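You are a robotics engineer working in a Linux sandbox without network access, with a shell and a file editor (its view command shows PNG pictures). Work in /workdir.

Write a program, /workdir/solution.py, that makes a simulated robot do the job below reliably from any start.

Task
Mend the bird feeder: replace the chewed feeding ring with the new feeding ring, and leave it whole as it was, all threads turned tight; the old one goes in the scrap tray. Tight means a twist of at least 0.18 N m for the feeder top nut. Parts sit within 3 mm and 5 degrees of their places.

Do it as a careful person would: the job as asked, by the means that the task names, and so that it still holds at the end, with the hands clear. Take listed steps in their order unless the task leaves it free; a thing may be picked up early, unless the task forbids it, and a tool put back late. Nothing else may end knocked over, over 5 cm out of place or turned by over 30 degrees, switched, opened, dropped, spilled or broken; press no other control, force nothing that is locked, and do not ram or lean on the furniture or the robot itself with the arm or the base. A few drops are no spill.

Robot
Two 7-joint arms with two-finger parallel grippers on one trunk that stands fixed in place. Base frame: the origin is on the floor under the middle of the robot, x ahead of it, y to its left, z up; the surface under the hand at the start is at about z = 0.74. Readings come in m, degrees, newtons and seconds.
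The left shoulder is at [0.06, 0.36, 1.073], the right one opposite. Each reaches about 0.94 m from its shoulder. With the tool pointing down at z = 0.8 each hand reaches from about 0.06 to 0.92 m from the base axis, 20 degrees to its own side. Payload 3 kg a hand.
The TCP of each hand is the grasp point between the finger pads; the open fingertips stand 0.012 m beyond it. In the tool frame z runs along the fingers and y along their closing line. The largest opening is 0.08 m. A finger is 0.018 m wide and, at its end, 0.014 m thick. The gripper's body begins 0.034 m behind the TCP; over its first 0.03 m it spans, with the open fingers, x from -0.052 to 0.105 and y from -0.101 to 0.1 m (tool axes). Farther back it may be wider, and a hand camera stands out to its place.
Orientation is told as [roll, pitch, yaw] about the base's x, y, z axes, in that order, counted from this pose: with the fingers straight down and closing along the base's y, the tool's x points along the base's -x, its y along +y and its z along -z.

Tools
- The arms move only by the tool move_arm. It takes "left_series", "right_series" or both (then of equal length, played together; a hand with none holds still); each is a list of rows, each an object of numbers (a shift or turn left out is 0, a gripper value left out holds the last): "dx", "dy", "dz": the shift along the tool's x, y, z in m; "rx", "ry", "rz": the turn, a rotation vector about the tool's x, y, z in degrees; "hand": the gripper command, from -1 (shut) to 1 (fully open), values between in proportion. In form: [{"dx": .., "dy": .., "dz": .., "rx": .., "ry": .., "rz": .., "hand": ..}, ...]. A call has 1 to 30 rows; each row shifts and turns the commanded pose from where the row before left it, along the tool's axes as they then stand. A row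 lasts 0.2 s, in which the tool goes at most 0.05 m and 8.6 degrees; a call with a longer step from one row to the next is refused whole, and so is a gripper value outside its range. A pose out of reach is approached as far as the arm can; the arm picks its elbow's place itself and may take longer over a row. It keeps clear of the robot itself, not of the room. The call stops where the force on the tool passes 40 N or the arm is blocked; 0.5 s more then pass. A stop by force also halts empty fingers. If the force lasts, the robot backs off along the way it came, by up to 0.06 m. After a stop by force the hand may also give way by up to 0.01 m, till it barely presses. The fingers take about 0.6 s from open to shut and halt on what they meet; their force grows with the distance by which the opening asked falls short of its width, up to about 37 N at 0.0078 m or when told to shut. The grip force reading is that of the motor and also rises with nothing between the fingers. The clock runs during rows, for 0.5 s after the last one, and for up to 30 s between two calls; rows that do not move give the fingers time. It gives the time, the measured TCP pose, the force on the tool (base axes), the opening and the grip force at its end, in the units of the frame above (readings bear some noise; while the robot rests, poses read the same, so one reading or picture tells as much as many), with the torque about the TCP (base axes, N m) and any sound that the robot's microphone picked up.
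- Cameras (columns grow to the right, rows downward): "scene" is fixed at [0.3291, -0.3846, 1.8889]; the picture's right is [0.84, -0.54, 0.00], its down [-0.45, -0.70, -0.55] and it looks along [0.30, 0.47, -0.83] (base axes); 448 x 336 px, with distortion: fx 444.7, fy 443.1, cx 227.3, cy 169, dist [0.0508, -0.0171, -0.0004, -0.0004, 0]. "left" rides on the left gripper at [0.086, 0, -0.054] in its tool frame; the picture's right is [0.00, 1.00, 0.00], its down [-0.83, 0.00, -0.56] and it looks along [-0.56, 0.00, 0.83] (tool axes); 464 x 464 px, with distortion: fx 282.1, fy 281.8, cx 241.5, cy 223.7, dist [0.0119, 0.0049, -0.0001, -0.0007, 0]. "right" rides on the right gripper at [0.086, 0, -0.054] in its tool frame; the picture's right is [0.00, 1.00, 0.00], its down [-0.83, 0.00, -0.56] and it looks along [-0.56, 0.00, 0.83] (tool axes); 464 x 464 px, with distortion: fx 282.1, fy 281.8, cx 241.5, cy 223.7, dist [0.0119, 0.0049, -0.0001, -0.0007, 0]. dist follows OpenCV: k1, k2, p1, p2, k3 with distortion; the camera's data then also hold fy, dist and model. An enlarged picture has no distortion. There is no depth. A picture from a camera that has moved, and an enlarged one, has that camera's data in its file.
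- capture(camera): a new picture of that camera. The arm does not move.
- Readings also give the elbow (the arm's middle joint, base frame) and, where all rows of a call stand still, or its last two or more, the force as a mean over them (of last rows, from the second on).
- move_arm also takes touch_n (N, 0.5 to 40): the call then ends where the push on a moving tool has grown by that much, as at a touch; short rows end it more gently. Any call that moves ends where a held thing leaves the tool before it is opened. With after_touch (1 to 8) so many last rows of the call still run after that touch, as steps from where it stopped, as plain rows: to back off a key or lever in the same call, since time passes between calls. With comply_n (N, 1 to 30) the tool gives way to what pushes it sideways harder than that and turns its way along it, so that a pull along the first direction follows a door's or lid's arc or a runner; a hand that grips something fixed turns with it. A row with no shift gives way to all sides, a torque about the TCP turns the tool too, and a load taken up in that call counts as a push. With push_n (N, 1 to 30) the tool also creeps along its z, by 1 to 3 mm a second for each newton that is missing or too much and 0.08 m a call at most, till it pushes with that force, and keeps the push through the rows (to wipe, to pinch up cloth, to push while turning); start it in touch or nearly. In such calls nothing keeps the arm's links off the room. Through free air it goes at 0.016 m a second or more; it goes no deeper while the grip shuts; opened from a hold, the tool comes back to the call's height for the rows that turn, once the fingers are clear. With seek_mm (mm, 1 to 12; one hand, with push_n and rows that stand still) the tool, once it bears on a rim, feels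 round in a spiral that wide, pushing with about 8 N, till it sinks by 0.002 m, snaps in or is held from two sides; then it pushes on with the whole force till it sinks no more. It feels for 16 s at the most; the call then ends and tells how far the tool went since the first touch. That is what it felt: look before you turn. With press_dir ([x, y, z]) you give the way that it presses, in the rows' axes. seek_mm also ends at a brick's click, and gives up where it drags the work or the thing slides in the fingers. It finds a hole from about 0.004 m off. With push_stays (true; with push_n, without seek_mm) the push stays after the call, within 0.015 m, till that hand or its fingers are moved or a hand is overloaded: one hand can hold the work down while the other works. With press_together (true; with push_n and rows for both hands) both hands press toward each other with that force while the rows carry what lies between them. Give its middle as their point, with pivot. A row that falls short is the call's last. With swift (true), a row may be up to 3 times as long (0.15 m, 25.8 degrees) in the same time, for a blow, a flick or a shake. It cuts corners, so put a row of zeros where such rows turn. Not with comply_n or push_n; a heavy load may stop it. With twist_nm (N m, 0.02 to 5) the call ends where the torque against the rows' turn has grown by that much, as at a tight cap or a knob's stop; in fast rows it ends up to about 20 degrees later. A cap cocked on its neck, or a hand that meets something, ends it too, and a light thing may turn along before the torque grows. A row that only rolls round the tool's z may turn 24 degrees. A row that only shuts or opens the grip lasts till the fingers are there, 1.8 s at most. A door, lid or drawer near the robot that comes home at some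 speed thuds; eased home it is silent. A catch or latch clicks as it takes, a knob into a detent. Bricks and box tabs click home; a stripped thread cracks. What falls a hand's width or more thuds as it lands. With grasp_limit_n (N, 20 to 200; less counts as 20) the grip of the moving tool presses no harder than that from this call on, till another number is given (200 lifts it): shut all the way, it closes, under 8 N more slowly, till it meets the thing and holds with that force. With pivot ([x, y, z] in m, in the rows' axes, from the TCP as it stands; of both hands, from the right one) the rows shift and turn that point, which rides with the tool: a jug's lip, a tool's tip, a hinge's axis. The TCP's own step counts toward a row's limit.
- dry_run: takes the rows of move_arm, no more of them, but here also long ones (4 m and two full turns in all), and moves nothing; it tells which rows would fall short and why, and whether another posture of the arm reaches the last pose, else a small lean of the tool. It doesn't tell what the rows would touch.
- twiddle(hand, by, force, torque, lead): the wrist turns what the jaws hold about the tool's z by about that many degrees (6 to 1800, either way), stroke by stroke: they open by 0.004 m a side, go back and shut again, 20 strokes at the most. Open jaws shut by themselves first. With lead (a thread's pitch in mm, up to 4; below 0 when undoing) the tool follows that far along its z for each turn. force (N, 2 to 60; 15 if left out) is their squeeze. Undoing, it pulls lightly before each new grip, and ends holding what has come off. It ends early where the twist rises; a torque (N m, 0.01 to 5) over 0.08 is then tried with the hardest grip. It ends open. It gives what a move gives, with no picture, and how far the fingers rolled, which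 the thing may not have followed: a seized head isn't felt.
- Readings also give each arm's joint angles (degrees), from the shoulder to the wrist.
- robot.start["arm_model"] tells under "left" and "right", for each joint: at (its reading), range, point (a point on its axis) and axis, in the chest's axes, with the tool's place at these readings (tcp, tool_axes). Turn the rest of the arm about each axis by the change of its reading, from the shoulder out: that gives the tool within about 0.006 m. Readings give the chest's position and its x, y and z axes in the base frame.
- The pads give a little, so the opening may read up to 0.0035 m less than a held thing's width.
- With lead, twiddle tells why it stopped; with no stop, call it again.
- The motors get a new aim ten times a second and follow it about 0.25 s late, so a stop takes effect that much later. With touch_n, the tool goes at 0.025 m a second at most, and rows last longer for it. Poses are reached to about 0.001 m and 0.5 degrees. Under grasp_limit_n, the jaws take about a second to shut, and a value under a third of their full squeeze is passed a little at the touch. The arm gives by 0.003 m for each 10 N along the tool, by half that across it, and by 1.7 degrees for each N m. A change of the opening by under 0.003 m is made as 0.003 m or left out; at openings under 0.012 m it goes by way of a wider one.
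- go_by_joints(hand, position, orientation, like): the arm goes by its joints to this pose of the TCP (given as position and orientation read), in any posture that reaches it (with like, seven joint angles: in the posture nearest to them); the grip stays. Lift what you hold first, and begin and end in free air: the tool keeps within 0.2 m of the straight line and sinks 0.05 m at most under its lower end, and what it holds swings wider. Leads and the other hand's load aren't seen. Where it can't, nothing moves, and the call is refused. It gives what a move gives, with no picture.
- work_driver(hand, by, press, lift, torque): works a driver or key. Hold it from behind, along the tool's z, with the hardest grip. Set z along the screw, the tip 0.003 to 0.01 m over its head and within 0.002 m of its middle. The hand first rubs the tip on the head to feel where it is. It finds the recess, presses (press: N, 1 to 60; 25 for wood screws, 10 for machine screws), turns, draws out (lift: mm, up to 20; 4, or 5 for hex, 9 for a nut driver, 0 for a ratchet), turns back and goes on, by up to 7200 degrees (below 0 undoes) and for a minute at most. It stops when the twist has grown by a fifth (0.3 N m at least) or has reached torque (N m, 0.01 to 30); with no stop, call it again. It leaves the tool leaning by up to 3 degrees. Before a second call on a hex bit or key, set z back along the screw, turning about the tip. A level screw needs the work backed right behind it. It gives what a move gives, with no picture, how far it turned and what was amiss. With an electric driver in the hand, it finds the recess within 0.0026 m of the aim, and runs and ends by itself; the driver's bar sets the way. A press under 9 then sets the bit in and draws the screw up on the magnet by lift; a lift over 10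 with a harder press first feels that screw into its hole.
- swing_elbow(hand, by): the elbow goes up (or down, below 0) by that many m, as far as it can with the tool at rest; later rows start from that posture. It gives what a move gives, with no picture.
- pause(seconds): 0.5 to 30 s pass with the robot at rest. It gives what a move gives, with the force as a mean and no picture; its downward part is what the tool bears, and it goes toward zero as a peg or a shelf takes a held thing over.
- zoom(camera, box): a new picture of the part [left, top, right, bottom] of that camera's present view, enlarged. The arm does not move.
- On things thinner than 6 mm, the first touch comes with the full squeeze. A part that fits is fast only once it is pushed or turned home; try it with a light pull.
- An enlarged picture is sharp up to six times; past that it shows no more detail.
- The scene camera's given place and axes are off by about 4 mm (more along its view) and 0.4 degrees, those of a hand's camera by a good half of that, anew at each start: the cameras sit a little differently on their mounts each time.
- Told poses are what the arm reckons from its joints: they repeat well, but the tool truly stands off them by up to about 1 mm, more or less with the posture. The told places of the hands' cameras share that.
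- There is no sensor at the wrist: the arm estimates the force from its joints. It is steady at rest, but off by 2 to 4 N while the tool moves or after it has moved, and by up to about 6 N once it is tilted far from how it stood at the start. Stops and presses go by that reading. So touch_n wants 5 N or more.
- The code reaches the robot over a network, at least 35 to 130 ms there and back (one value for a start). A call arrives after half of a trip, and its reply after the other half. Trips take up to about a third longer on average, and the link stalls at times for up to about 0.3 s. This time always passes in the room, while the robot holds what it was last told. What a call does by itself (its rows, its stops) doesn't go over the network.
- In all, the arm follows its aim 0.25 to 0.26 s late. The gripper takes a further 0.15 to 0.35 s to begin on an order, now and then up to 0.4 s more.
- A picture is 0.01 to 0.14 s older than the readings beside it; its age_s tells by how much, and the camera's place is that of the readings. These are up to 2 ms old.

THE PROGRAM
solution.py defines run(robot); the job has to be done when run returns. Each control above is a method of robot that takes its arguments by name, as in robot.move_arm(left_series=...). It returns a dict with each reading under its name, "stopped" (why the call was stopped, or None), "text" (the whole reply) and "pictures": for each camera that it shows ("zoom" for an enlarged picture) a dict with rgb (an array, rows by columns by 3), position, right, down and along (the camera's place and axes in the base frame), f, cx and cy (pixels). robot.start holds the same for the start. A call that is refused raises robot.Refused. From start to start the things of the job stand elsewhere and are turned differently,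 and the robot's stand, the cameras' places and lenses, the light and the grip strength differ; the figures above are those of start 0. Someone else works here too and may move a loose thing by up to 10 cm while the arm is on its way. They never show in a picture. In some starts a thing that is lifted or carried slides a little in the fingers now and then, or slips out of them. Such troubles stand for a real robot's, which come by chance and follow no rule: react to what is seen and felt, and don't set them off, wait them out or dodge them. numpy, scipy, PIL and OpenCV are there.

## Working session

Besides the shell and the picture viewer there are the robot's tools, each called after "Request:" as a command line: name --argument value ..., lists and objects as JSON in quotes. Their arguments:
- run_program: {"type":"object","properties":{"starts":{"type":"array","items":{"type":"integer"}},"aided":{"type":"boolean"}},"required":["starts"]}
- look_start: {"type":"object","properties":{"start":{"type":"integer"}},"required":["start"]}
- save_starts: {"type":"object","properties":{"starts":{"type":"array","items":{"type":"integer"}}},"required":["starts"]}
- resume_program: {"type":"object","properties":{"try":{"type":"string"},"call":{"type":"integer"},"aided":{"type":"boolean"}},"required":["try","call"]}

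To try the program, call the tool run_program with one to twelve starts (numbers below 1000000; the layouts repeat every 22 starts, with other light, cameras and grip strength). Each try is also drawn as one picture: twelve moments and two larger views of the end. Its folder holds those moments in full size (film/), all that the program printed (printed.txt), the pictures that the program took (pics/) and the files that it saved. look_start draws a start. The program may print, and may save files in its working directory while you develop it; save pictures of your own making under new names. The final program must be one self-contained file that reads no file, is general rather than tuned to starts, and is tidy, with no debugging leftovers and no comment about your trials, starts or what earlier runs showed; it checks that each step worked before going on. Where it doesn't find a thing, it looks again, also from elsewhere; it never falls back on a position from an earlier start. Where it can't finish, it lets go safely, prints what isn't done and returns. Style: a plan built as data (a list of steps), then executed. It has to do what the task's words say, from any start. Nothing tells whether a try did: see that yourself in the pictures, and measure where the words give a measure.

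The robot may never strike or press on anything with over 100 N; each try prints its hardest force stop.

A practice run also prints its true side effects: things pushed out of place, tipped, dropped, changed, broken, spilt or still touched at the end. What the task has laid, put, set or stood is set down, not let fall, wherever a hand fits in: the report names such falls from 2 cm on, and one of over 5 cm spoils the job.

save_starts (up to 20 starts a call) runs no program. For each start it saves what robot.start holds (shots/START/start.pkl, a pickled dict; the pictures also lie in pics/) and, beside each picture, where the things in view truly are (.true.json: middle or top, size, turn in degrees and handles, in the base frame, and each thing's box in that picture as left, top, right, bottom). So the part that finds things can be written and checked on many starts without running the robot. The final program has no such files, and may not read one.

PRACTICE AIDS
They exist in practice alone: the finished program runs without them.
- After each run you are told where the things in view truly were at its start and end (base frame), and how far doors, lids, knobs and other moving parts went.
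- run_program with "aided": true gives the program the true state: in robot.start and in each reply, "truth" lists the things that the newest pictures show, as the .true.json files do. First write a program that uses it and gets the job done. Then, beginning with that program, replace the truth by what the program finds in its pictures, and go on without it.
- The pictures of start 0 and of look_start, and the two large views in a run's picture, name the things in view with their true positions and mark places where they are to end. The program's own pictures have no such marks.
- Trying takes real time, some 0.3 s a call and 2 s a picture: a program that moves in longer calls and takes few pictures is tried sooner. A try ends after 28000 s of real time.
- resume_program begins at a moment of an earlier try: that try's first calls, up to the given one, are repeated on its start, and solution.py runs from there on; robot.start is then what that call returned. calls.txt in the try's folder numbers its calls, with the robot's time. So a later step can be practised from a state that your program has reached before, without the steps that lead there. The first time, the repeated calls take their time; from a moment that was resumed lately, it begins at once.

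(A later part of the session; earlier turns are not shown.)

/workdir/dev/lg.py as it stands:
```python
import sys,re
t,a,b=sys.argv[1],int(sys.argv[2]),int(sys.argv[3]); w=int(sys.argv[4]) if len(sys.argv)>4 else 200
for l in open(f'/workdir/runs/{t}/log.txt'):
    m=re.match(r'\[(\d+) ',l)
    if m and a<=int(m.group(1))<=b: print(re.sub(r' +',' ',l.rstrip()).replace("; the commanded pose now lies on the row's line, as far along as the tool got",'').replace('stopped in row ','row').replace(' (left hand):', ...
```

```bash
cd /workdir/dev && cat src/60_job.py
```

```text
# ---------------------------------------------------------------- the work

PITCH, THREAD = 0.00125, 0.007   # the nut's rise in a turn, and from its seat to where it comes free
TWIST = 0.35                     # N m; well over the 0.18 asked for, as the wrist's reading is rough
PRESS = 15                       # N; holds the feeder down on the table against that twist
# Where to try next, from the spot that was measured, when a part does not go in.
SEEK = [np.zeros(3)] * 2 + list(around(0.0012, 0.0, np.arange(5) * 0.8 * np.pi))


class Job(Bench):
    """The steps of the job. Each one starts from whatever state the bench is in, so it can be tried again."""

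    # -- taking and putting down

    def holder(self, name):
        return next((hand for hand in self.hands if hand.part == name), None)

    def way_to(self, name, hands, grips):
        """The first of the grips in which one of the hands can take the part, or None."""
        without = self.stack if name in self.stack else [name]
        return next(filter(None, (self.approach(hands, grip, self.at[name], without, 0.003) for grip in grips)), None)

    def come_to(self, name, way):
        """Bring an open hand round a part. False if the part was not where it was thought to be."""
        hand, mounted = way.hand, name in self.stack
        self.clear_for(hand)
        if hand.opening < 0.078:
            hand.open()
        if not hand.mount_error and not self.examine(hand, name):
            self.search(hand, name)
            return False
        if mounted and not self.check_feeder(hand, way.stance.standoff):
            return False
        self.travel(hand, way.grip.stance(self.at[name], way.stance.yaw).standoff)
        moved = self.close_up(hand, name)
        if moved is None:
            self.search(hand, 'dish' if mounted else name)
        if moved is None or moved > 0.012:
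            return False
        stance = way.grip.stance(self.at[name], way.stance.yaw)
        hand.go(stance.toward(hand.aim, 0.5), step=0.015)
        if hand.go(hand.corrected(stance), step=0.005, touch_n=9) and np.linalg.norm(hand.pose.p - stance.pose.p) > 0.003:
            hand.go(stance.standoff, step=0.015)
            return False
        return True

    def check_feeder(self, hand, stance):
        """Look at the feeder from over a stance. False if it had been moved."""
        self.travel(hand, stance.shifted(UP * max(0, self.level + 0.23 - stance.pose.p[2])))
        moved = self.close_up(hand, 'dish', 0.015)
        if moved is None:
            self.search(hand, 'dish')
        return moved is not None and moved < 0.015

    def pick_up(self, name, hand, grips):
        """Pick a part up, off the rod if it is on it: in one of the grips, or else in any. Gives the hand that has it."""
        for _ in range(6):
            if self.holder(name):
                return self.holder(name)
            if name in self.stack:
                self.make_way(name, self.at[name])
            way = self.way_to(name, [hand], grips) or name not in self.stack and self.way_to(name, self.hands, any_grips(name))
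            if not way:
                raise Trouble(f'no hand can get at the {name}')
            NOTE('way', self, name, way)
            if self.come_to(name, way):
                way.hand.shut(name, way.grip)
                if not self.lift(way.hand):
                    raise Trouble(f'the {name} does not come away')
        raise Trouble(f'the hand did not get to the {name}')

    def take(self, name, hand, grip):
        """Get a part into that hand and grip, by way of other grips and spots if it has fallen or is hemmed in."""
        for _ in range(5):
            holder = self.pick_up(name, hand, [grip])
            if holder is hand and hand.grip.like(grip):
                return
            self.put_aside(holder, holder.pose.p, (hand, grip))
        raise Trouble(f'the {name} cannot be held as it has to be')

    def make_way(self, name, pose):
        """Move a loose part that keeps the hand from holding a part at a pose on the feeder."""
        def free(*without):
            return self.approach(self.hands[:1], GRIPS[name], pose, [*self.stack, name, *without], 0.003)

        if not free() and not any(hand.part for hand in self.hands):
            for other in GRIPS:
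                if other not in self.stack and free(other):
                    return self.park(other)

    def lift(self, hand):
        """Raise the part just gripped until it is free. False, with the part back down, if it holds on."""
        name, start = hand.part, hand.aim
        mounted = name in self.stack
        axis = self.at['dish'].axis if mounted else UP
        if not mounted and self.at['dish'].into(self.middle(name))[:2] @ self.at['dish'].into(self.middle(name))[:2] < 0.12 ** 2:
            return self.work_loose(hand)
        if hand.go(start.shifted(axis * 0.012), step=0.003, touch_n=6 if name == 'nut' and mounted else 12):
            hand.go(hand.corrected(start), step=0.003)
            return False
        if mounted:
            self.stack.remove(name)
            hand.go(start.shifted(axis * (SEAT['tip'] + 0.018 - SEAT[name])), step=0.012)
        self.inspect(hand)
        return True

    def lower(self, hand, stance, axis, force):
        """Lower the tool along an axis toward a stance until its part touches. Gives how far short it stays."""
        def over():
            return (hand.pose.p - stance.pose.p) @ axis

        if over() < 0.012 or not hand.go(hand.corrected(stance.shifted(axis * 0.008)), step=0.005, touch_n=force + 2):
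            hand.go(hand.aim.shifted(axis * (-over() - 0.009)), step=0.002, touch_n=force)
        NOTE('lowered', self, hand, over())
        return over()

    def let_go(self, hand, pose):
        """Open the fingers, draw back, and see whether the part has stayed at a pose."""
        name = hand.part
        self.note(name, pose)
        hand.open(hand.grip.width + 0.014)
        hand.go(hand.aim.standoff, step=0.015)
        hand.open()
        if self.close_up(hand, name) is None:
            if name in self.stack:
                self.stack.remove(name)
            self.search(hand, name)

    def set_down(self, hand, spot, without=(), also=None):
        """Carry the part to a spot on the table or in the tray and release it. False if something is in the way."""
        name = hand.part
        way = self.approach([hand], landing(name, hand.grip)[1], spot, [name, *without], 0.002, True, also)
        if not way:
            return False
        self.travel(hand, way.stance.shifted(UP * 0.03))
        self.inspect(hand)
        if self.lower(hand, landing(name, hand.grip)[1].stance(spot, way.stance.yaw), UP, 6) > 0.006:
            hand.go(hand.aim.shifted(UP * 0.04), step=0.015)
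            return False
        self.let_go(hand, upright(*hand.load.p[:2], spot.p[2]) if hand.load.lean < 30 else hand.load)
        return True

    def put_aside(self, hand, near, taker):
        """Put the hand's part on a free spot of the table."""
        tried = []
        for _ in range(3):
            spot = self.parking(hand, near, taker, tried)
            NOTE('spot', self, hand.part, spot)
            if self.set_down(hand, spot):
                return
            tried.append(spot.p)
        raise Trouble(f'the {hand.part} could not be set down')

    def park(self, name):
        """Put a part aside, to be mounted later."""
        hand, grip = self.hands[0], GRIPS[name]
        self.put_aside(self.pick_up(name, hand, [grip]), self.at['dish'].p - [0.08, 0, 0], (hand, grip))

    # -- the rings

    def ready_new_ring(self):
        """Move the new ring to where it can be held from the side, unless it stands so already."""
        name, hand = 'new ring', self.hands[0]
        if not self.holder(name) and self.gap(self.middle(name)[None], [name]) < 0.04 and not self.examine(hand, name):
            self.search(hand, name)
        if self.holder(name) or not self.approach([hand], GRIPS[name], self.at[name], [name], 0.01):
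            holder = self.pick_up(name, hand, [RING_FROM_ABOVE])
            self.put_aside(holder, self.at['dish'].p + [0, 0.15 * hand.side, 0], (hand, GRIPS[name]))

    def tray_hand(self):
        return min(self.hands, key=lambda h: np.linalg.norm(self.at['tray'].p - h.arm.points[0]))

    def take_old_ring_off(self):
        """Stand the old ring where the hand nearest to the tray can take it from above."""
        holder = self.pick_up('old ring', self.hands[0], [GRIPS['old ring']])
        self.put_aside(holder, (self.at['dish'].p + self.at['tray'].p) / 2, (self.tray_hand(), RING_FROM_ABOVE))

    def in_tray(self):
        place = self.at['tray'].into(self.middle('old ring'))
        return bool(np.all(np.abs(place[:2]) < Tray.half[:2] - 0.02) and place[2] < Tray.floor + 0.032)

    def across_tray(self, yaw):
        """Whether fingers at that yaw would open along the tray's long side."""
        return abs(tool_axes(yaw)[:, 1] @ self.at['tray'].R[:, 0]) > 0.8

    def scrap_old_ring(self):
        hand = self.tray_hand()
        if hand.part or not self.in_tray():
            self.take('old ring', hand, RING_FROM_ABOVE)
            for stance in self.viewpoints(hand, self.at['tray'].p, 0.14)[:1]:
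                self.travel(hand, stance)
            if self.close_up(hand, 'tray', 0.015) is None:
                self.search(hand, 'tray')
            floor = upright(*self.at['tray'].p[:2], self.level + Tray.floor)
            if not self.set_down(hand, floor, ['tray'], self.across_tray) or not self.in_tray():
                raise Trouble('the old ring is not in the tray')
        self.rest(hand)

    # -- building up

    def rod_view(self, hand, yaw):
        """The stance from which the camera sees the rod's tip past, or through, the part."""
        stance = hand.grip.stance(self.seat('tip').shifted(UP * 0.025), yaw)
        return stance.shifted(-stance.pose.R[:, 0] * (0.08 if hand.grip.tilt < 45 else 0))

    def yaw_to_mount(self, hand):
        way = self.approach([hand], hand.grip, self.seat(hand.part), [*self.stack, hand.part], 0.002, True,
                            lambda yaw: self.can_stand(hand, self.rod_view(hand, yaw)))
        if not way:
            raise Trouble(f'the hand has no room to put the {hand.part} on')
        return way.stance.yaw

    def aim_at_rod(self, hand, yaw):
        """Hold the part over the feeder and measure the rod's tip. Gives the pose that the part is to take."""
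        name = hand.part
        for _ in range(4):
            tip = self.seat('tip')
            self.travel(hand, self.rod_view(hand, yaw))
            self.inspect(hand)
            view = hand.look(tip.out(around(0.035 if hand.grip.tilt < 45 else 0.025, 0.0, CIRCLE)))
            others = self.things(['rod'])
            rough = locate(view, [(SHAPES['tip'], 0.0)], [tip], others, 0.012, (0.002, 0.0005, 0.01, 1))
            NOTE('seen', self, 'tip', rough)
            if rough:
                self.note('dish', self.at['dish'].shifted((rough.p - tip.p) * [1, 1, 0]))
                goal = self.seat(name)
                if name == 'tube':
                    ring = locate(view, self.group('new ring'), [self.seat('new ring')], self.things(['new ring']),
                                  0.002, (0.001, 0.0005, 0.01, 1))
                    NOTE('seen', self, 'new ring', ring)
                    if ring:
                        goal = goal.shifted((ring.p - self.seat('new ring').p) * [1, 1, 0])
                return goal
            self.search(hand, 'dish')
        raise Trouble('the rod does not show')

    def thread_on(self, hand, height=0.0):
        """Put the part over the rod and down to that height over its seat."""
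        name, yaw = hand.part, self.yaw_to_mount(hand)
        for attempt, offset in enumerate(SEEK):
            if attempt % 3 != 2 and (attempt < 2 or self.over_rod(hand)):
                goal = self.aim_at_rod(hand, yaw)
            aim = goal.shifted(offset + goal.axis * height)
            catch = {'tube': 0.008, 'new ring': 0.008}.get(name, SEAT['tip'] + 0.002 - SEAT[name] - height)
            ready = hand.grip.stance(aim.shifted(aim.axis * (catch + 0.005)), yaw)
            if self.over_rod(hand):
                hand.go(ready.shifted(aim.axis * ((hand.pose.p - ready.pose.p) @ aim.axis)), step=0.02)
                if hand.go(hand.corrected(ready.shifted(aim.axis * 0.006)), step=0.005, touch_n=9):
                    hand.go(hand.aim.shifted(UP * 0.01), step=0.005)
            hand.settle(ready, 0.0004)
            over = self.slide_down(hand, aim)
            if over > 0.0028 and abs(over - catch) < 0.004:
                hand.feel_in(-aim.axis)
                over = aim.into(self.inspect(hand).p)[2]
                NOTE('felt', over)
                if 0.0028 < over < catch - 0.004:
                    over = self.slide_down(hand, aim)
            if over < 0.0028:
                return
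            hand.go(hand.aim.shifted(aim.axis * max(0.006, catch + 0.005 - over)), step=0.005)
            if attempt % 3 == 0:
                hand.go(hand.grip.stance(self.seat('tip').shifted(UP * 0.025), yaw), step=0.012)
        raise Trouble(f'the {name} does not go onto the rod')

    def slide_down(self, hand, goal):
        """Lower the part toward a pose until it touches. Gives how far over that pose it stays."""
        over = self.lower(hand, hand.grip.stance(goal, hand.aim.yaw), goal.axis, 7)
        return over if abs(over) < 0.0015 else goal.into(self.inspect(hand).p)[2]

    def over_rod(self, hand):
        return self.seat('tip').into(hand.load.p)[2] > 0.004

    def check_seated(self, name):
        place = self.seat(name).into(self.at[name].p)
        askew = angle(self.at[name].axis, self.at['dish'].axis)
        NOTE('seated', self, name, place, askew)
        if np.linalg.norm(place[:2]) > 0.003 or abs(place[2]) > 0.003 or askew > 3:
            raise Trouble(f'the {name} does not sit in its place')

    def mount(self, name):
        """Put a part in its place on the feeder."""
        hand = self.hands[0]
        self.make_way(name, self.seat(name))
        self.take(name, hand, GRIPS[name])
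        self.thread_on(hand)
        self.stack.append(name)
        self.let_go(hand, hand.load)
        self.check_seated(name)

    # -- the nut

    def stroke_range(self, hand):
        """The longest run of yaws through which the hand can turn the nut."""
        points, best, run = hand_points(0.04), [], []
        for yaw in range(-240, 150, 10):
            stance = GRIPS['nut'].stance(self.seat('nut'), yaw)
            reach = hand.arm.reach(stance)
            free = reach and reach[0] > 8 and self.clearance(stance.pose.out(points), [*self.stack, 'nut']) > 0.005
            run = run + [yaw] if free else []
            best = max(best, run, key=len)
        if len(best) < 8:
            raise Trouble('the hand has no room to turn the nut')
        return best[0], best[-1]

    def come_to_nut(self):
        for _ in range(5):
            way = self.way_to('nut', self.hands[:1], [GRIPS['nut']])
            if way and self.come_to('nut', way):
                return
        raise Trouble('the hand did not get to the nut')

    def nut_gap(self, hand):
        """Measure, with the fingers open round it, how far the nut stands over the roof."""
        nut = self.at['nut']
        view = hand.look(nut.out(np.vstack([around(0.034, z, CIRCLE) for z in (-0.02, 0.02)])))
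        for name, lifts in (('roof', [0]), ('nut', np.arange(-0.003, 0.0031, 0.001))):
            guesses = [self.at[name].shifted(UP * lift) for lift in lifts]
            pose = locate(view, self.group(name), guesses, self.things([name]), 0.005, (0.002, 0.002, 0.5, 1))
            NOTE('seen', self, name, pose)
            if not pose:
                raise Trouble('the nut is not between the fingers')
            if name == 'roof':
                self.note('dish', self.at['dish'].shifted(pose.p - self.at['roof'].p))
            self.at[name] = Pose(pose.p, self.at['dish'].R)
        gap = self.at['roof'].into(self.at['nut'].p)[2] - (SEAT['nut'] - SEAT['roof'])
        NOTE('gap', self, gap)
        return gap

    def new_grip(self, hand, yaw, measure):
        """Let go of the nut, turn back to a yaw and grip it again. Gives its gap if that is to be measured."""
        hand.open(0.042)
        hand.roll_to(yaw)
        gap = self.nut_gap(hand) if measure else None
        hand.settle(GRIPS['nut'].stance(self.at['nut'], yaw), 0.0007)
        hand.shut('nut', GRIPS['nut'])
        return gap

    def turn_nut(self, hand, yaw, **options):
        start = hand.aim.yaw
        stopped = hand.roll_to(yaw, (yaw - start) / 360 * PITCH, **options)
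        self.at['nut'] = self.at['nut'].shifted(self.at['dish'].axis * (hand.stance.yaw - start) / 360 * PITCH)
        return stopped

    def unscrew(self):
        hand = self.hands[0]
        if 'nut' not in self.stack:
            return
        self.come_to_nut()
        low, high = self.stroke_range(hand)
        for stroke in range(int(2 * THREAD / PITCH * 360 / (high - low))):
            gap = self.new_grip(hand, low, stroke % 3 == 0)
            if gap is not None and gap < 0.0012:
                self.turn_nut(hand, low + 40, turn=8, push_n=PRESS)
                self.turn_nut(hand, high, push_n=4)
            else:
                self.turn_nut(hand, high)
            if self.seat('nut').into(self.at['nut'].p)[2] > THREAD + 0.0003 and self.lift(hand):
                return
        raise Trouble('the nut does not come off')

    def screw_on(self):
        hand = self.hands[0]
        low, high = self.stroke_range(hand)
        if 'nut' in self.stack:
            self.come_to_nut()
        else:
            self.take('nut', hand, GRIPS['nut'])
            self.thread_on(hand, THREAD)
            self.stack.append('nut')
            self.at['nut'] = hand.load
            self.turn_nut(hand, low, turn=12, push_n=5)
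        idle = []
        for stroke in range(int(2 * THREAD / PITCH * 360 / (high - low))):
            guess = self.seat('nut').into(self.at['nut'].p)[2]
            gap = self.new_grip(hand, high, stroke % 2 == 0 or guess < 0.003)
            free_run = ((guess if gap is None else gap) - 0.0011) / PITCH * 360
            if free_run > 20:
                self.turn_nut(hand, max(low, high - free_run), push_n=6)
                idle.append(hand.torque[2])
            if self.tighten(hand, low, np.median(idle) if idle else 0.15):
                hand.open(0.042)
                gap = self.nut_gap(hand)
                hand.go(hand.aim.shifted(UP * 0.07), step=0.015)
                if gap > 0.0012:
                    raise Trouble('the nut binds before it is down')
                return
        raise Trouble('the nut does not get tight')

    def tighten(self, hand, low, idle):
        """Turn on slowly, pressing the feeder down so that it stays put. True once the nut is tight.

        idle is the twist that the wrist reads while the nut runs free.
        """
        twists = []
        while hand.aim.yaw > low + 10:
            if twists:
                stopped = self.turn_nut(hand, hand.aim.yaw - 4, turn=3, push_n=PRESS)
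            else:
                stopped = self.turn_nut(hand, max(low, hand.aim.yaw - 100), turn=5, push_n=PRESS, twist_nm=0.25)
            twists.append(0.25 if stopped else hand.torque[2] - idle)
            NOTE('twists', np.round(twists, 2), round(idle, 2))
            if min(twists[-2:]) > TWIST and len(twists) > 1 or len(twists) > 10 and np.median(twists) > 0.75 * TWIST:
                self.turn_nut(hand, hand.aim.yaw - 4, turn=3, push_n=PRESS)
                return True
            if max(twists[-3:]) < 0.22:
                twists = []
        return False

    # -- the end

    def check_whole(self):
        """See that the feeder stands whole, and draw the hands back."""
        hand = self.hands[0]
        if not self.check_feeder(hand, plain(*(self.at['dish'].p + [-0.08, 0, 0.25]))):
            raise Trouble('the feeder is not where it was')
        for name in ('roof', 'nut'):
            self.check_seated(name)
        for hand in self.hands:
            self.rest(hand)

    def recover(self, trouble):
        """Get back to a state from which the step can start over."""
        for hand in self.hands:
            if isinstance(trouble, Dropped) and hand.part and hand.part not in self.stack:
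                name = hand.part
                self.at[name] = upright(*hand.load.p[:2], self.level)
                hand.open()
                hand.go(hand.aim.shifted(UP * 0.05))
                self.search(hand, name)
            elif hand.part in self.stack or (not hand.part and hand.opening < 0.078):
                hand.open()
                hand.go(hand.aim.shifted(UP * 0.06), step=0.015)

    def give_up(self):
        """Put down whatever is held, and draw the hands back."""
        for hand in self.hands:
            if hand.part and hand.part not in self.stack:
                with contextlib.suppress(Trouble, self.robot.Refused):
                    self.park(hand.part)
            with contextlib.suppress(Trouble, self.robot.Refused):
                if hand.part:
                    hand.go(hand.aim.shifted(UP * (self.level - hand.pose.p[2])), step=0.005, touch_n=6)
            with contextlib.suppress(Trouble, self.robot.Refused):
                hand.open()
                hand.go(hand.aim.shifted(UP * 0.02))
                self.rest(hand)


PLAN = [
    ('find the things', Job.survey),
    ('check the camera on the feeder', Job.measure_feeder),
    ('unscrew the nut', Job.unscrew),
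    ('put the nut aside', Job.park, 'nut'),
    ('take the roof off', Job.park, 'roof'),
    ('take the collar off', Job.park, 'collar'),
    ('get the new ring ready', Job.ready_new_ring),
    ('take the tube off', Job.park, 'tube'),
    ('take the chewed ring off', Job.take_old_ring_off),
    ('put the chewed ring in the scrap tray', Job.scrap_old_ring),
    ('put the new ring on', Job.mount, 'new ring'),
    ('put the tube on', Job.mount, 'tube'),
    ('put the collar on', Job.mount, 'collar'),
    ('put the roof on', Job.mount, 'roof'),
    ('screw the nut on tight', Job.screw_on),
    ('check the feeder', Job.check_whole),
]
TRIES = 4


def perform(job, step, arguments):
    """Do a step, starting it over after trouble. Gives the last trouble, or None if it worked."""
    trouble = None
    for _ in range(TRIES):
        try:
            if trouble:
                job.recover(trouble)
            step(job, *arguments)
            return None
        except (Trouble, job.robot.Refused) as error:
            trouble = error
            print(f'Trouble: {trouble}.')
    return trouble


def run(robot):
    job = Job(robot)
    for index, (title, step, *arguments) in enumerate(PLAN):
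        NOTE('step', job, title)
        if perform(job, step, arguments):
            job.give_up()
            print('Not done: ' + '; '.join(title for title, *_ in PLAN[index:]) + '.')
            return
    print('The feeder is mended and the chewed ring is in the scrap tray.')
```

```bash
cd /workdir/dev && for s in 26 27 31 36; do echo == $s; python lg.py 034_start$s 0 999 230 | grep -E "REL|way|Trouble|step" | tail -32; done
```

```text
== 26
[91 172s] way roof left tilt 0 yaw 0 lean 0 lands 0
[109 196s] way collar left tilt 0 yaw 0 lean 0 lands 0
[144 244s] way -45.2324994136344 0.8
[150 262s] REL gripped ring c [0.654, 0.206, 0.773] r 86.5 brg-yaw 100 tilt 22 dyaw 113.0 | dish [0.621, 0.286, 0.821] 0 -168.0 | F [ 1.2 -1.4 0.9] T [ 0.18 0.04 -0.06] w 0.056
[152 264s] REL pulled ring c [0.653, 0.207, 0.779] r 88.8 brg-yaw 101 tilt 22 dyaw 113.0 | dish [0.619, 0.289, 0.824] 2 -168.0 | F [ -1.1 1. -10.8] T [ 0.15 0.21 -0.08] w 0.056
[154 265s] REL twist 15 ring c [0.657, 0.205, 0.781] r 91.2 brg-yaw 102 tilt 21 dyaw 117.0 | dish [0.601, 0.277, 0.825] 3 -154.0 | F [ 2.4 -0.1 -7.3] T [ 0.05 0.02 -0.45] w 0.0557
[156 267s] REL twist -15 ring c [0.656, 0.198, 0.778] r 89.2 brg-yaw 101 tilt 20 dyaw 118.0 | dish [0.621, 0.28, 0.824] 2 -168.0 | F [ 0.4 0.4 -8.1] T [ 0.02 0.6 -0.17] w 0.0561
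[158 269s] REL twist 30 ring c [0.663, 0.205, 0.777] r 89.4 brg-yaw 101 tilt 18 dyaw 119.0 | dish [0.587, 0.252, 0.823] 2 -133.0 | F [ 1.7 -0.5 -7. ] T [-0.11 0.32 -0.47] w 0.0547
[160 272s] REL twist -30 ring c [0.653, 0.197, 0.777] r 87.3 brg-yaw -259 tilt 19 dyaw -247.0 | dish [0.646, 0.284, 0.822] 1 174.0 | F [-0.8 -2.3 -6.3] T [0.05 0.83 0.3 ] w 0.0548
[162 276s] REL twist 45 ring c [0.663, 0.208, 0.776] r 88.9 brg-yaw 100 tilt 18 dyaw 118.0 | dish [0.578, 0.234, 0.822] 1 -117.0 | F [ 1.5 0. -8.1] T [ 0. 0.14 -0.48] w 0.0548
[164 280s] REL twist -45 ring c [0.649, 0.192, 0.777] r 86.3 brg-yaw -259 tilt 19 dyaw -249.0 | dish [0.642, 0.278, 0.822] 1 174.0 | F [ 0.5 -0.3 -6.5] T [0.31 1.1 0.19] w 0.0553
[166 282s] REL twist 0 ring c [0.665, 0.194, 0.775] r 87.7 brg-yaw 101 tilt 16 dyaw 118.0 | dish [0.615, 0.266, 0.821] 0 -156.0 | F [ 1.3 -0.3 -8.1] T [ 0.16 0.32 -0.48] w 0.0534
[168 283s] REL back ring c [0.665, 0.193, 0.774] r 87.1 brg-yaw 99 tilt 16 dyaw 117.0 | dish [0.616, 0.265, 0.821] 0 -155.0 | F [-5. 0.5 9.5] T [ 0.35 0.25 -0.2 ] w 0.0534
[170 285s] REL open ring c [0.664, 0.195, 0.775] r 84.9 brg-yaw 99 tilt 17 dyaw 111.0 | dish [0.616, 0.265, 0.821] 0 -155.0 | F [ 0.7 -1.8 0.2] T [0.33 0.2 0.02] w 0.08
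== 27
[93 174s] way roof left tilt 0 yaw -0 lean 1 lands 0
[111 199s] way collar left tilt 0 yaw -0 lean 1 lands 0
[146 248s] way 77.19444396771536 0.95
[152 263s] REL gripped ring c [0.584, 0.359, 0.767] r 93.0 brg-yaw 204 tilt 23 dyaw 11.0 | dish [0.585, 0.266, 0.823] 1 -113.0 | F [ 2.1 -3.2 2.4] T [0.25 0.22 0.51] w 0.0549
[154 264s] REL pulled ring c [0.583, 0.358, 0.773] r 95.0 brg-yaw 203 tilt 22 dyaw 10.0 | dish [0.582, 0.263, 0.825] 3 -114.0 | F [ 1.2 -2.9 -6. ] T [ 0.36 0.25 -0.37] w 0.0549
[156 266s] REL twist 15 ring c [0.583, 0.357, 0.772] r 95.3 brg-yaw 204 tilt 22 dyaw 11.0 | dish [0.604, 0.264, 0.825] 3 -101.0 | F [ 0.3 -3.5 -7.6] T [ 0.41 0.15 -0.08] w 0.0549
[158 268s] REL twist -15 ring c [0.584, 0.36, 0.772] r 94.9 brg-yaw 203 tilt 22 dyaw 11.0 | dish [0.557, 0.269, 0.824] 3 -130.0 | F [ 2. -2.9 -6.5] T [ 0.16 -0.03 0.52] w 0.0549
[160 270s] REL twist 30 ring c [0.583, 0.357, 0.772] r 95.3 brg-yaw 204 tilt 22 dyaw 11.0 | dish [0.628, 0.273, 0.824] 3 -86.0 | F [-0.2 -2.8 -7.2] T [ 0.27 0.2 -0.35] w 0.0549
[162 273s] REL twist -30 ring c [0.583, 0.358, 0.768] r 94.5 brg-yaw 204 tilt 23 dyaw 11.0 | dish [0.536, 0.276, 0.823] 2 -144.0 | F [ 1.7 -4.5 -6.5] T [0.37 0.13 0.39] w 0.0549
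[163 276s] Trouble: the new ring slipped out of the fingers.
[192 332s] way -62.39728290176052 0.5
[198 350s] REL gripped ring c [0.61, 0.325, 0.767] r 94.3 brg-yaw 204 tilt 24 dyaw 10.0 | dish [0.576, 0.237, 0.822] 1 -135.0 | F [ 2. -0.5 2.5] T [ 0.26 0.19 -0.01] w 0.0549
[200 351s] REL pulled ring c [0.611, 0.323, 0.773] r 96.2 brg-yaw 203 tilt 22 dyaw 10.0 | dish [0.577, 0.233, 0.825] 3 -134.0 | F [ 1. -4.1 -9.3] T [ 0.24 0.06 -0.07] w 0.0549
[202 353s] REL twist 15 ring c [0.61, 0.324, 0.776] r 96.6 brg-yaw 203 tilt 21 dyaw 10.0 | dish [0.599, 0.228, 0.826] 4 -120.0 | F [-0.9 -1.2 -6.6] T [0.41 0.02 0. ] w 0.0549
[204 355s] REL twist -15 ring c [0.614, 0.309, 0.775] r 96.8 brg-yaw 205 tilt 21 dyaw 11.0 | dish [0.584, 0.217, 0.826] 4 -133.0 | F [ 2.8 0.5 -9.8] T [ 0.31 -0.06 -0.06] w 0.0524
[205 356s] Trouble: the new ring slipped out of the fingers.
== 31
[94 176s] way roof left tilt 0 yaw 0 lean 0 lands 0
[112 202s] way collar left tilt 0 yaw 0 lean 0 lands 0
[147 253s] way -27.18611547472969 0.95
[153 270s] REL gripped ring c [0.574, 0.143, 0.77] r 85.1 brg-yaw 175 tilt 25 dyaw -44.0 | dish [0.657, 0.124, 0.821] 0 -8.0 | F [-0.9 0.6 -0.2] T [-0.18 0.06 -0.17] w 0.0555
[155 272s] REL pulled ring c [0.571, 0.143, 0.776] r 88.8 brg-yaw 175 tilt 24 dyaw -42.0 | dish [0.658, 0.125, 0.823] 2 -7.0 | F [-1.7 -1.6 -8.8] T [-0.45 0.45 -0.74] w 0.0564
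[157 274s] REL twist 15 ring c [0.57, 0.145, 0.778] r 89.5 brg-yaw -184 tilt 24 dyaw -40.0 | dish [0.659, 0.154, 0.824] 3 10.0 | F [-0.4 -3.2 -8.4] T [ 0.15 0.06 -0.28] w 0.0561
[159 276s] REL twist -15 ring c [0.571, 0.15, 0.778] r 87.0 brg-yaw 175 tilt 23 dyaw -46.0 | dish [0.654, 0.124, 0.824] 3 -12.0 | F [ 0.2 3.2 -7.1] T [0.02 0.06 0.29] w 0.0561
[161 278s] REL twist 30 ring c [0.571, 0.142, 0.779] r 89.3 brg-yaw -184 tilt 23 dyaw -41.0 | dish [0.654, 0.175, 0.824] 3 26.0 | F [ 2.9 -1.2 -7.6] T [ 0.29 0.16 -0.26] w 0.0561
[163 281s] REL twist -30 ring c [0.572, 0.153, 0.778] r 88.2 brg-yaw 174 tilt 23 dyaw -46.0 | dish [0.646, 0.105, 0.824] 2 -27.0 | F [ 2.7 -0.9 -8.4] T [-0.11 -0.04 0.38] w 0.0561
[165 284s] REL twist 45 ring c [0.572, 0.14, 0.778] r 89.6 brg-yaw -185 tilt 24 dyaw -40.0 | dish [0.645, 0.192, 0.824] 3 40.0 | F [ 1.6 -1.2 -6. ] T [ 0.1 0.13 -0.69] w 0.0561
[167 288s] REL twist -45 ring c [0.574, 0.155, 0.778] r 87.8 brg-yaw 174 tilt 23 dyaw -47.0 | dish [0.633, 0.09, 0.824] 2 -42.0 | F [ 1.7 -0.2 -6.8] T [0.05 0.03 0.25] w 0.0561
[169 291s] REL twist 0 ring c [0.57, 0.147, 0.779] r 89.0 brg-yaw 176 tilt 24 dyaw -42.0 | dish [0.658, 0.134, 0.824] 3 -4.0 | F [-0.7 -1.8 -5.9] T [-0.05 0.24 -0.17] w 0.0561
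[171 292s] REL back ring c [0.569, 0.147, 0.771] r 87.1 brg-yaw 175 tilt 25 dyaw -43.0 | dish [0.655, 0.133, 0.821] 0 -4.0 | F [-5. -3.3 -1.5] T [ 0.11 -0.06 -0.31] w 0.0561
[173 294s] REL open ring c [0.57, 0.147, 0.771] r 86.1 brg-yaw 175 tilt 26 dyaw -44.0 | dish [0.655, 0.133, 0.821] 0 -4.0 | F [-1.2 -0.8 1.7] T [-0.04 0.11 0.03] w 0.08
== 36
[58 112s] Trouble: the nut is not between the fingers.
[107 206s] way roof left tilt 0 yaw 0 lean 0 lands 0
[125 232s] way collar left tilt 0 yaw 0 lean 0 lands 0
[160 279s] way 77.81718985634143 0.95
[166 294s] REL gripped ring c [0.634, 0.474, 0.777] r 95.1 brg-yaw 160 tilt 28 dyaw -17.0 | dish [0.638, 0.379, 0.821] 0 -68.0 | F [-0.4 2.5 0.8] T [-0.4 -0.08 0. ] w 0.0566
[168 295s] REL pulled ring c [0.634, 0.473, 0.786] r 94.1 brg-yaw 160 tilt 28 dyaw -17.0 | dish [0.638, 0.379, 0.821] 0 -68.0 | F [ 0.7 1. -1.3] T [-0.37 -0.09 -0.09] w 0.0566
[170 297s] REL higher ring c [0.633, 0.473, 0.794] r 94.1 brg-yaw 161 tilt 28 dyaw -17.0 | dish [0.638, 0.379, 0.821] 0 -68.0 | F [ 1. 1.1 -1.7] T [-0.38 -0.06 -0.16] w 0.0566
[172 298s] REL free ring c [0.633, 0.473, 0.806] r 94.1 brg-yaw 161 tilt 28 dyaw -17.0 | dish [0.638, 0.379, 0.821] 0 -68.0 | F [ 0.1 0.7 -1.8] T [-0.33 -0.21 -0.11] w 0.0566
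```

```bash
cd /workdir/dev && cat dbg.py | head -120; cat lg.py; python lg.py 034_start36 20 66 220
```

```text
# ======== dev only
import time, pickle, traceback
np.set_printoptions(precision=4, suppress=True, linewidth=220)
TRUE = {'dish':'bird feeder dish','old ring':'chewed feeding ring','new ring':'new feeding ring','tube':'seed tube','collar':'tube collar','roof':'feeder roof','nut':'feeder top nut','tray':'scrap tray'}
MID = {'dish':.0806,'old ring':.018,'new ring':.018,'tube':.04,'collar':.009,'roof':.022,'nut':.012,'tray':.015}
class Spy:
    def __init__(s, robot): s.r=robot; s.start=robot.start; s.Refused=robot.Refused; s.truth={}; s.n=0; s.t=0; s.fresh=set()
    def __getattr__(s, k):
        def f(**kw):
            r=getattr(s.r,k)(**kw); s.n+=1; s.t=r.get('clock',s.t)
            if r.get('pictures'): s.fresh={t['name'] for t in r.get('truth') or []}
            for t in r.get('truth') or []: s.truth[t['name']]=t
            return r
        return f
SPY=None; LAST=[]; SHEET=[]
_print=print; LOG=open('log.txt','w',buffering=1)
def say(*a): _print('[%d %.0fs]'%(SPY.n,SPY.t),*a,file=LOG)
def print(*a): say(*a); _print('[%d]'%SPY.n,*a)
def err(name,pose):
    n='dish' if name=='tip' else name; t=SPY.truth.get(TRUE[n])
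    if not t or not pose: return ''
    c=pose.out(UP*(MID[n]-(SEAT['tip'] if name=='tip' else 0)))
    return 'err %s tilt %s yaw %s%s'%(np.round((c-t['centre'])*1000,1),t.get('tilt'),t['yaw'],'' if TRUE[n] in SPY.fresh else ' (stale)')
def keep(name,pose):
    sc=' '.join('%.2f/%.2f'%l[4:] for l in LAST)
    if LAST:
        view,group,p,others,e,c=next((l for l in LAST if l[2] is pose),LAST[0])
        im=np.ascontiguousarray(view.rgb.astype(np.uint8))
        for u in view.pixels(view.outline(placed(group,p),others)[0]): cv2.circle(im,tuple(np.clip(np.round(u),-999,999).astype(int).tolist()),1,(0,255,255) if pose else (255,0,255),-1)
        cv2.putText(im,'%d %s %.2f/%.2f'%(SPY.n,name,e,c),(4,22),0,0.75,(255,255,0),2); SHEET.append(cv2.resize(im,(310,310),interpolation=cv2.INTER_AREA))
    LAST.clear(); return sc
def flush():
    for k in range(0,len(SHEET),30):
        ims=SHEET[k:k+30]; ims=ims+[ims[0]*0]*(-len(ims)%6)
        cv2.imwrite('fits%d.jpg'%(k//30),np.vstack([np.hstack(ims[i:i+6]) for i in range(0,len(ims),6)])[...,::-1])
def snapshot(job):
    return dict(n=SPY.n,at={k:(v.p.tolist(),v.R.tolist()) for k,v in job.at.items()},stack=list(job.stack),level=job.level,table=job.table and dict(job.table.__dict__),
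        hands=[dict(name=h.name,part=h.part,grip=h.grip and (h.grip.tilt,tuple(h.grip.held),h.grip.width),me=h.mount_error and tuple(h.mount_error),yaw=h.aim.yaw,aim=tuple(h.aim.pose)) for h in job.hands],
        start=START,more={k:v for k,v in job.__dict__.items() if isinstance(v,(float,int,str,bool))})
SNAPS={}
def NOTE(kind,*a):
    if kind=='locate': LAST.append(a)
    elif kind=='move':
        h,r,o=a
        if VERBOSE or r['stopped'] or o or np.linalg.norm(h.aim.pose.p-h.pose.p)>0.003:
            say('  mv',h.name[0],h.pose.p,'yaw %.0f'%h.stance.yaw,'d',np.round((h.pose.p-h.aim.pose.p)*1000,1),'F',h.force,'T',h.torque,'w',h.opening,o or '',(r['stopped'] or '').replace('the commanded pose is now the measured one','').replace('the force on the tool changed by as much as was asked','TOUCH').replace('the torque grew by the amount asked','TWIST')[:260])
    elif kind=='found': j,n=a[:2]; keep(n,None); say('found',n,j.at[n].p,'lean %.1f'%j.at[n].lean,a[2:],err(n,j.at[n]))
    elif kind=='seen': j,n,p=a; say(' seen',n,p and p.p,p and 'lean %.1f'%p.lean,keep(n,p),err(n,p))
    elif kind=='held':
        j,h,p=a; d=p and h.load
        say(' held',h.part,p and ('off %s tilt %.1f'%(np.round(d.into(p.p)*1000,1),np.degrees(np.arccos(min(1,d.axis@p.axis))))),keep(h.part,p),err(h.part,p))
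    elif kind=='examined':
        j,n,h,res,p,e,views=a; LAST.clear()
        say('exam',n,h.name,'cam',np.round(e.p*1000,1),p.p,'axis',p.axis,'lean %.1f'%p.lean,[('%.0f'%r[1].lean,np.round(r[0],2).tolist()) for r in res],err(n,p))
        for v in views: LAST.append((v,j.group(n),p,j.things([n]),0,0)); keep(n,p)
    elif kind=='sighted':
        j,n,s=a; keep(n,s and s[1]); say(' sighted',n,s and ('%.2f'%s[0],s[1].p,'lean %.0f'%s[1].lean,err(n,s[1])))
    elif kind=='way': j,n,w=a; say(' way',n,w.hand.name,'tilt',w.grip.tilt,'yaw %.0f'%w.stance.yaw,'lean %.0f'%j.at[n].lean,'lands %.0f'%landing(n,w.grip)[0])
    elif kind=='map':
        j=a[0]; t=j.table; im=np.zeros((*t.CELLS,3),np.uint8); im[t.to_edge>0]=(90,160,200); im[t.to_unknown==0]=(0,0,255)
        for s,p in j.things(): cv2.circle(im,tuple(int(v[0]) for v in t.cell(p.p[None])[::-1]),int(s.radius/t.CELL),(255,255,255))
        cv2.imwrite('map.png',im[::-1,::-1])
    elif kind=='lowered': j,h,o=a; say(' lowered',h.part,'%.1f'%(o*1000))
    elif kind=='seated': say(' seated',a[1],np.round(a[2]*1000,1),'%.1f'%a[3])
    elif kind=='gap': say(' gap %.2f'%(a[1]*1000))
    elif kind=='spot': say(' spot',a[1],a[2].p)
    elif kind=='step':
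        say('STEP',a[1],'cpu %.0f'%time.process_time()); SNAPS[a[1]]=snapshot(a[0]); pickle.dump(SNAPS,open('snaps.pkl','wb'))
    else: say(kind,*a)
_run=run
def run(robot):
    global SPY,START
    SPY=Spy(robot)
    START=S['start'] if 'S' in globals() else {**{k:v for k,v in robot.start.items() if k!='truth'},'pictures':{k:{**p,'rgb':np.broadcast_to(np.uint8(0),p['rgb'].shape)} for k,p in robot.start['pictures'].items()}}
    try: _run(SPY)
    except Exception: print(traceback.format_exc())
    flush()
VERBOSE=False
import sys,re
t,a,b=sys.argv[1],int(sys.argv[2]),int(sys.argv[3]); w=int(sys.argv[4]) if len(sys.argv)>4 else 200
for l in open(f'/workdir/runs/{t}/log.txt'):
    m=re.match(r'\[(\d+) ',l)
    if m and a<=int(m.group(1))<=b: print(re.sub(r' +',' ',l.rstrip()).replace("; the commanded pose now lies on the row's line, as far along as the tool got",'').replace('stopped in row ','row').replace(' (left hand):','').replace(' (right hand):','')[:w])
[22 26s] found dish [0.6413 0.3789 0.7388] lean 1.1 (7, np.float64(2.29)) err [ 0.5 -1.6 -2.6] tilt 1 yaw -76.0
[22 26s] found new ring [0.6317 0.4729 0.74 ] lean 0.0 (3, np.float64(1.01)) err [ 3.7 1.9 -8. ] tilt 19 yaw -68.0
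[22 26s] found tray [ 0.6495 -0.0828 0.7392] lean 0.0 (5, np.float64(3.12)) err [-0.5 -2.8 -0.8] tilt 0 yaw -90.0 (stale)
[22 26s] STEP check the camera on the feeder cpu 16
[30 56s] exam roof left cam [ 2. 2. -1.8] [0.6405 0.3788 0.8484] axis [ 0.0054 -0.0226 0.9997] lean 1.3 [('1', [0.8, 0.83, 0.84, 0.87])] err [-0.4 0.3 1.4] tilt 1 yaw -75.0
[30 56s] STEP unscrew the nut cpu 18
[32 62s] seen dish [0.6399 0.3811 0.7427] lean 1.3 0.81/0.94 err [-0.7 0.3 1.3] tilt 1 yaw -76.0
[34 64s] seen nut [0.6412 0.3788 0.8921] lean 1.5 0.62/0.94 err [0.2 0.5 1.1] tilt 1 yaw -76.0
[36 68s] mv l [0.6413 0.3778 0.9068] yaw -0 d [-0. 1. 0.8] F [1.3 0.5 0.4] T [-0.1 0.24 0.2 ] w 0.08 {'touch_n': 9}
[39 72s] seen roof [0.6405 0.3785 0.8484] lean 1.4 0.87/0.80 err [-0.4 -0.1 1.4] tilt 1 yaw -75.0
[39 72s] seen nut [0.6414 0.3779 0.893 ] lean 1.3 0.66/0.91 0.64/0.90 0.66/0.92 err [ 0.5 -0.4 2. ] tilt 1 yaw -76.0
[39 72s] gap 0.55
[43 78s] mv l [0.6442 0.3792 0.9056] yaw -171 d [ 3.2 1. -0.6] F [ 0.6 4.2 14.9] T [-0.03 0. -0.09] w 0.0254 {'push_n': 15}
[44 82s] mv l [0.6419 0.378 0.9063] yaw 110 d [-2.3 -1.2 -0.3] F [1.1 1.6 5.5] T [-0.01 0.2 0.13] w 0.0254 {'push_n': 4}
[58 112s] seen roof None None 0.07/0.70
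[58 112s] Trouble: the nut is not between the fingers.
[62 121s] seen dish [0.6367 0.3829 0.7409] lean 0.2 0.80/0.94 err [-1.3 -0.4 0.5] tilt 0 yaw -68.0
[64 123s] seen nut [0.6377 0.3831 0.8936] lean 0.3 0.63/0.91 err [-0.3 0.1 0.6] tilt 0 yaw 34.0
[66 127s] mv l [0.6385 0.3835 0.9077] yaw 0 d [0.4 1.1 0.8] F [ 0.3 -0.6 -0.7] T [0.07 0.05 0.11] w 0.0796 {'touch_n': 9}
```

```bash
cd /workdir/dev && python lg.py 034_start31 0 150 200 | grep -v " mv " | head -70
```

```text
[0 0s] STEP find the things cpu 0
[22 26s] found dish [0.66 0.1202 0.7414] lean 0.0 (8, np.float64(2.88)) err [ 3. -2.8 1. ] tilt 0 yaw -8.0
[22 26s] found new ring [0.5761 0.1352 0.7377] lean 1.3 (5, np.float64(1.3)) err [ 2.9 -6.5 -15.3] tilt 25 yaw -52.0
[22 26s] found tray [ 0.7477 -0.1313 0.7386] lean 1.5 (6, np.float64(3.64)) err [-1.9 -1.3 -1.4] tilt 0 yaw -90.0 (stale)
[22 26s] STEP check the camera on the feeder cpu 16
[30 55s] exam roof left cam [ 3.3 -1. -1.8] [0.6579 0.1234 0.8473] axis [0.0033 0.003 1. ] lean 0.3 [('0', [0.78, 0.8, 0.84, 0.86])] err [-0. 0.5 1.3] tilt 0 yaw -6.0
[30 55s] STEP unscrew the nut cpu 18
[32 62s] seen dish [0.6589 0.1233 0.7406] lean 0.3 0.76/0.91 err [1.4 0.4 0.2] tilt 0 yaw -8.0
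[34 63s] seen nut [0.658 0.1237 0.891 ] lean 0.4 0.65/0.91 err [0.9 0.6 1. ] tilt 0 yaw -8.0
[39 71s] seen roof [0.6581 0.1236 0.8473] lean 0.0 0.78/0.79 err [0.1 0.6 1.3] tilt 0 yaw -6.0
[39 71s] seen nut [0.6576 0.1229 0.8918] lean 0.3 0.76/0.84 0.73/0.84 0.72/0.85 err [ 0.6 -0.1 1.8] tilt 0 yaw -8.0
[39 71s] gap 0.51
[61 116s] seen roof [0.6577 0.1234 0.8473] lean 0.0 0.79/0.82 err [-0.3 0.4 1.3] tilt 0 yaw -6.0
[61 116s] seen nut [0.6572 0.1226 0.8952] lean 0.2 0.70/0.80 0.68/0.81 0.71/0.80 err [ 0.2 -0.4 2.2] tilt 0 yaw -97.0
[61 116s] gap 3.97
[80 154s] seen roof [0.6576 0.1237 0.8473] lean 0.1 0.84/0.86 err [-0.4 0.7 1.3] tilt 0 yaw -6.0
[80 154s] seen nut [0.6571 0.1228 0.8988] lean 0.3 0.77/0.78 0.76/0.80 0.78/0.75 err [ 0. -0.1 1.8] tilt 0 yaw 172.0
[80 154s] gap 7.47
[86 164s] held nut off [ 0.7 0.3 -0.3] tilt 0.5 0.61/0.58 0.59/0.56 0.62/0.55 err [-0.2 0. 1.7] tilt 0 yaw 142.0
[86 164s] STEP put the nut aside cpu 21
[86 164s] spot nut [0.52 0.05 0.7413]
[88 168s] held nut off [-0.2 0.3 0.3] tilt 0.2 0.60/0.80 err [-0. 0.4 1.6] tilt 0 yaw 68.0
[90 172s] lowered nut 0.4
[94 176s] seen nut [0.5197 0.0496 0.7414] lean 0.8 0.65/1.00 err [ 0.7 -0.2 1.4] tilt 0 yaw 67.0
[94 176s] STEP take the roof off cpu 21
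[94 176s] way roof left tilt 0 yaw 0 lean 0 lands 0
[96 179s] seen dish [0.6586 0.1233 0.7413] lean 0.3 0.75/0.97 err [1.2 0.4 0.9] tilt 0 yaw -8.0
[98 180s] seen roof [0.6579 0.1237 0.847 ] lean 0.2 0.79/0.96 err [-0.1 0.7 1. ] tilt 0 yaw -6.0
[104 189s] held roof off [-0.5 0.5 -0.4] tilt 0.2 0.79/0.84 err [-0. 0.2 1. ] tilt 0 yaw -3.0
[104 189s] spot roof [0.6 0.33 0.7413]
[106 193s] held roof off [0.1 0. 0.4] tilt 0.1 0.79/0.98 err [0.2 0.5 1.7] tilt 0 yaw -3.0
[108 198s] lowered roof -0.3
[112 202s] seen roof [0.6005 0.3304 0.7409] lean 0.1 0.86/1.00 err [0.5 0.5 0.9] tilt 0 yaw -2.0
[112 202s] STEP take the collar off cpu 23
[112 202s] way collar left tilt 0 yaw 0 lean 0 lands 0
[114 205s] seen dish [0.6567 0.1235 0.7421] lean 0.3 0.70/1.00 err [-0.1 -0.1 1.7] tilt 0 yaw -8.0
[116 207s] seen collar [0.6572 0.1242 0.8515] lean 0.2 0.92/1.00 err [0.2 0.3 1.5] tilt 0 yaw -5.0
[122 216s] held collar off [ 0.1 0.5 -0.5] tilt 0.2 0.89/0.96 err [0.7 0.5 1.2] tilt 0 yaw -5.0
[122 216s] spot collar [ 0.58 -0.03 0.7413]
[124 219s] held collar off [ 0. 0.3 -0. ] tilt 0.0 0.92/0.96 err [0.1 0.8 0.9] tilt 0 yaw -5.0
[126 223s] lowered collar 0.0
[130 227s] seen collar [ 0.5798 -0.0302 0.7413] lean 0.2 0.93/0.94 err [-0.2 -0.2 1.3] tilt 0 yaw -5.0
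[130 227s] STEP get the new ring ready cpu 25
[147 253s] exam new ring left cam [ 3.3 -1. -1.8] [0.5807 0.1455 0.7551] axis [-0.398 -0.1466 0.9056] lean 25.1 [('25', [0.73, 0.74, 0.78, 0.78]), ('155', [0.71, 0.73, 0.73, 0.78])] err [ 0.5 -0.1 1.4
[147 253s] way -27.18611547472969 0.95
[149 265s] seen new ring [0.5809 0.1456 0.7548] lean 24.8 0.74/0.84 err [ 0.8 -0. 1.1] tilt 25 yaw -52.0
```

```bash
cd /workdir/runs && ls 034_start27/pics | tail -40; cat ../dev/mont.py
```

```text
192_left.json
192_left.png
197_left.json
197_left.png
200_zoom.json
200_zoom.png
203_zoom.json
203_zoom.png
205_zoom.json
205_zoom.png
207_zoom.json
207_zoom.png
210_left.json
210_left.png
212_left.json
212_left.png
214_left.json
214_left.png
216_left.json
216_left.png
217_scene.json
217_scene.png
219_zoom.json
219_zoom.png
221_zoom.json
221_zoom.png
223_zoom.json
223_zoom.png
225_zoom.json
225_zoom.png
228_zoom.json
228_zoom.png
232_left.json
232_left.png
234_left.json
234_left.png
236_left.json
236_left.png
238_left.json
238_left.png
import sys
from PIL import Image, ImageDraw
def mont(files,out,cols=3,scale=1.0):
    ims=[Image.open(f).convert('RGB') for f in files]
    ims=[i.resize((int(i.width*scale),int(i.height*scale)),Image.LANCZOS) for i in ims]
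    w=max(i.width for i in ims);h=max(i.height for i in ims)
    rows=(len(ims)+cols-1)//cols
    W=Image.new('RGB',(w*cols,h*rows))
    for k,(i,f) in enumerate(zip(ims,files)):
        ImageDraw.Draw(i).text((3,3),'/'.join(f.split('/')[-3:]).replace('/pics',''),fill=(255,255,0))
        W.paste(i,(w*(k%cols),h*(k//cols)))
    W.save(out)
if __name__=='__main__':
    mont(sys.argv[4:],sys.argv[1],int(sys.argv[2]),float(sys.argv[3]))
```

```bash
cd /workdir/runs && ls 034_start27/pics/*zoom.png | awk -F/ '{print $3}' | tr '\n' ' '; python ../dev/mont.py ../dev/m.png 3 1.0 034_start27/pics/{219,221,223,225}_zoom.png $(ls 034_start26/pics/*zoom.png | tail -5 | head -4) 034_start27/pics/228_zoom.png
```

```text
029_zoom.png 031_zoom.png 034_zoom.png 036_zoom.png 039_zoom.png 041_zoom.png 047_zoom.png 070_zoom.png 091_zoom.png 106_zoom.png 109_zoom.png 115_zoom.png 118_zoom.png 120_zoom.png 127_zoom.png 129_zoom.png 136_zoom.png 138_zoom.png 140_zoom.png 147_zoom.png 149_zoom.png 156_zoom.png 168_zoom.png 170_zoom.png 172_zoom.png 175_zoom.png 177_zoom.png 200_zoom.png 203_zoom.png 205_zoom.png 207_zoom.png 219_zoom.png 221_zoom.png 223_zoom.png 225_zoom.png 228_zoom.png 
```

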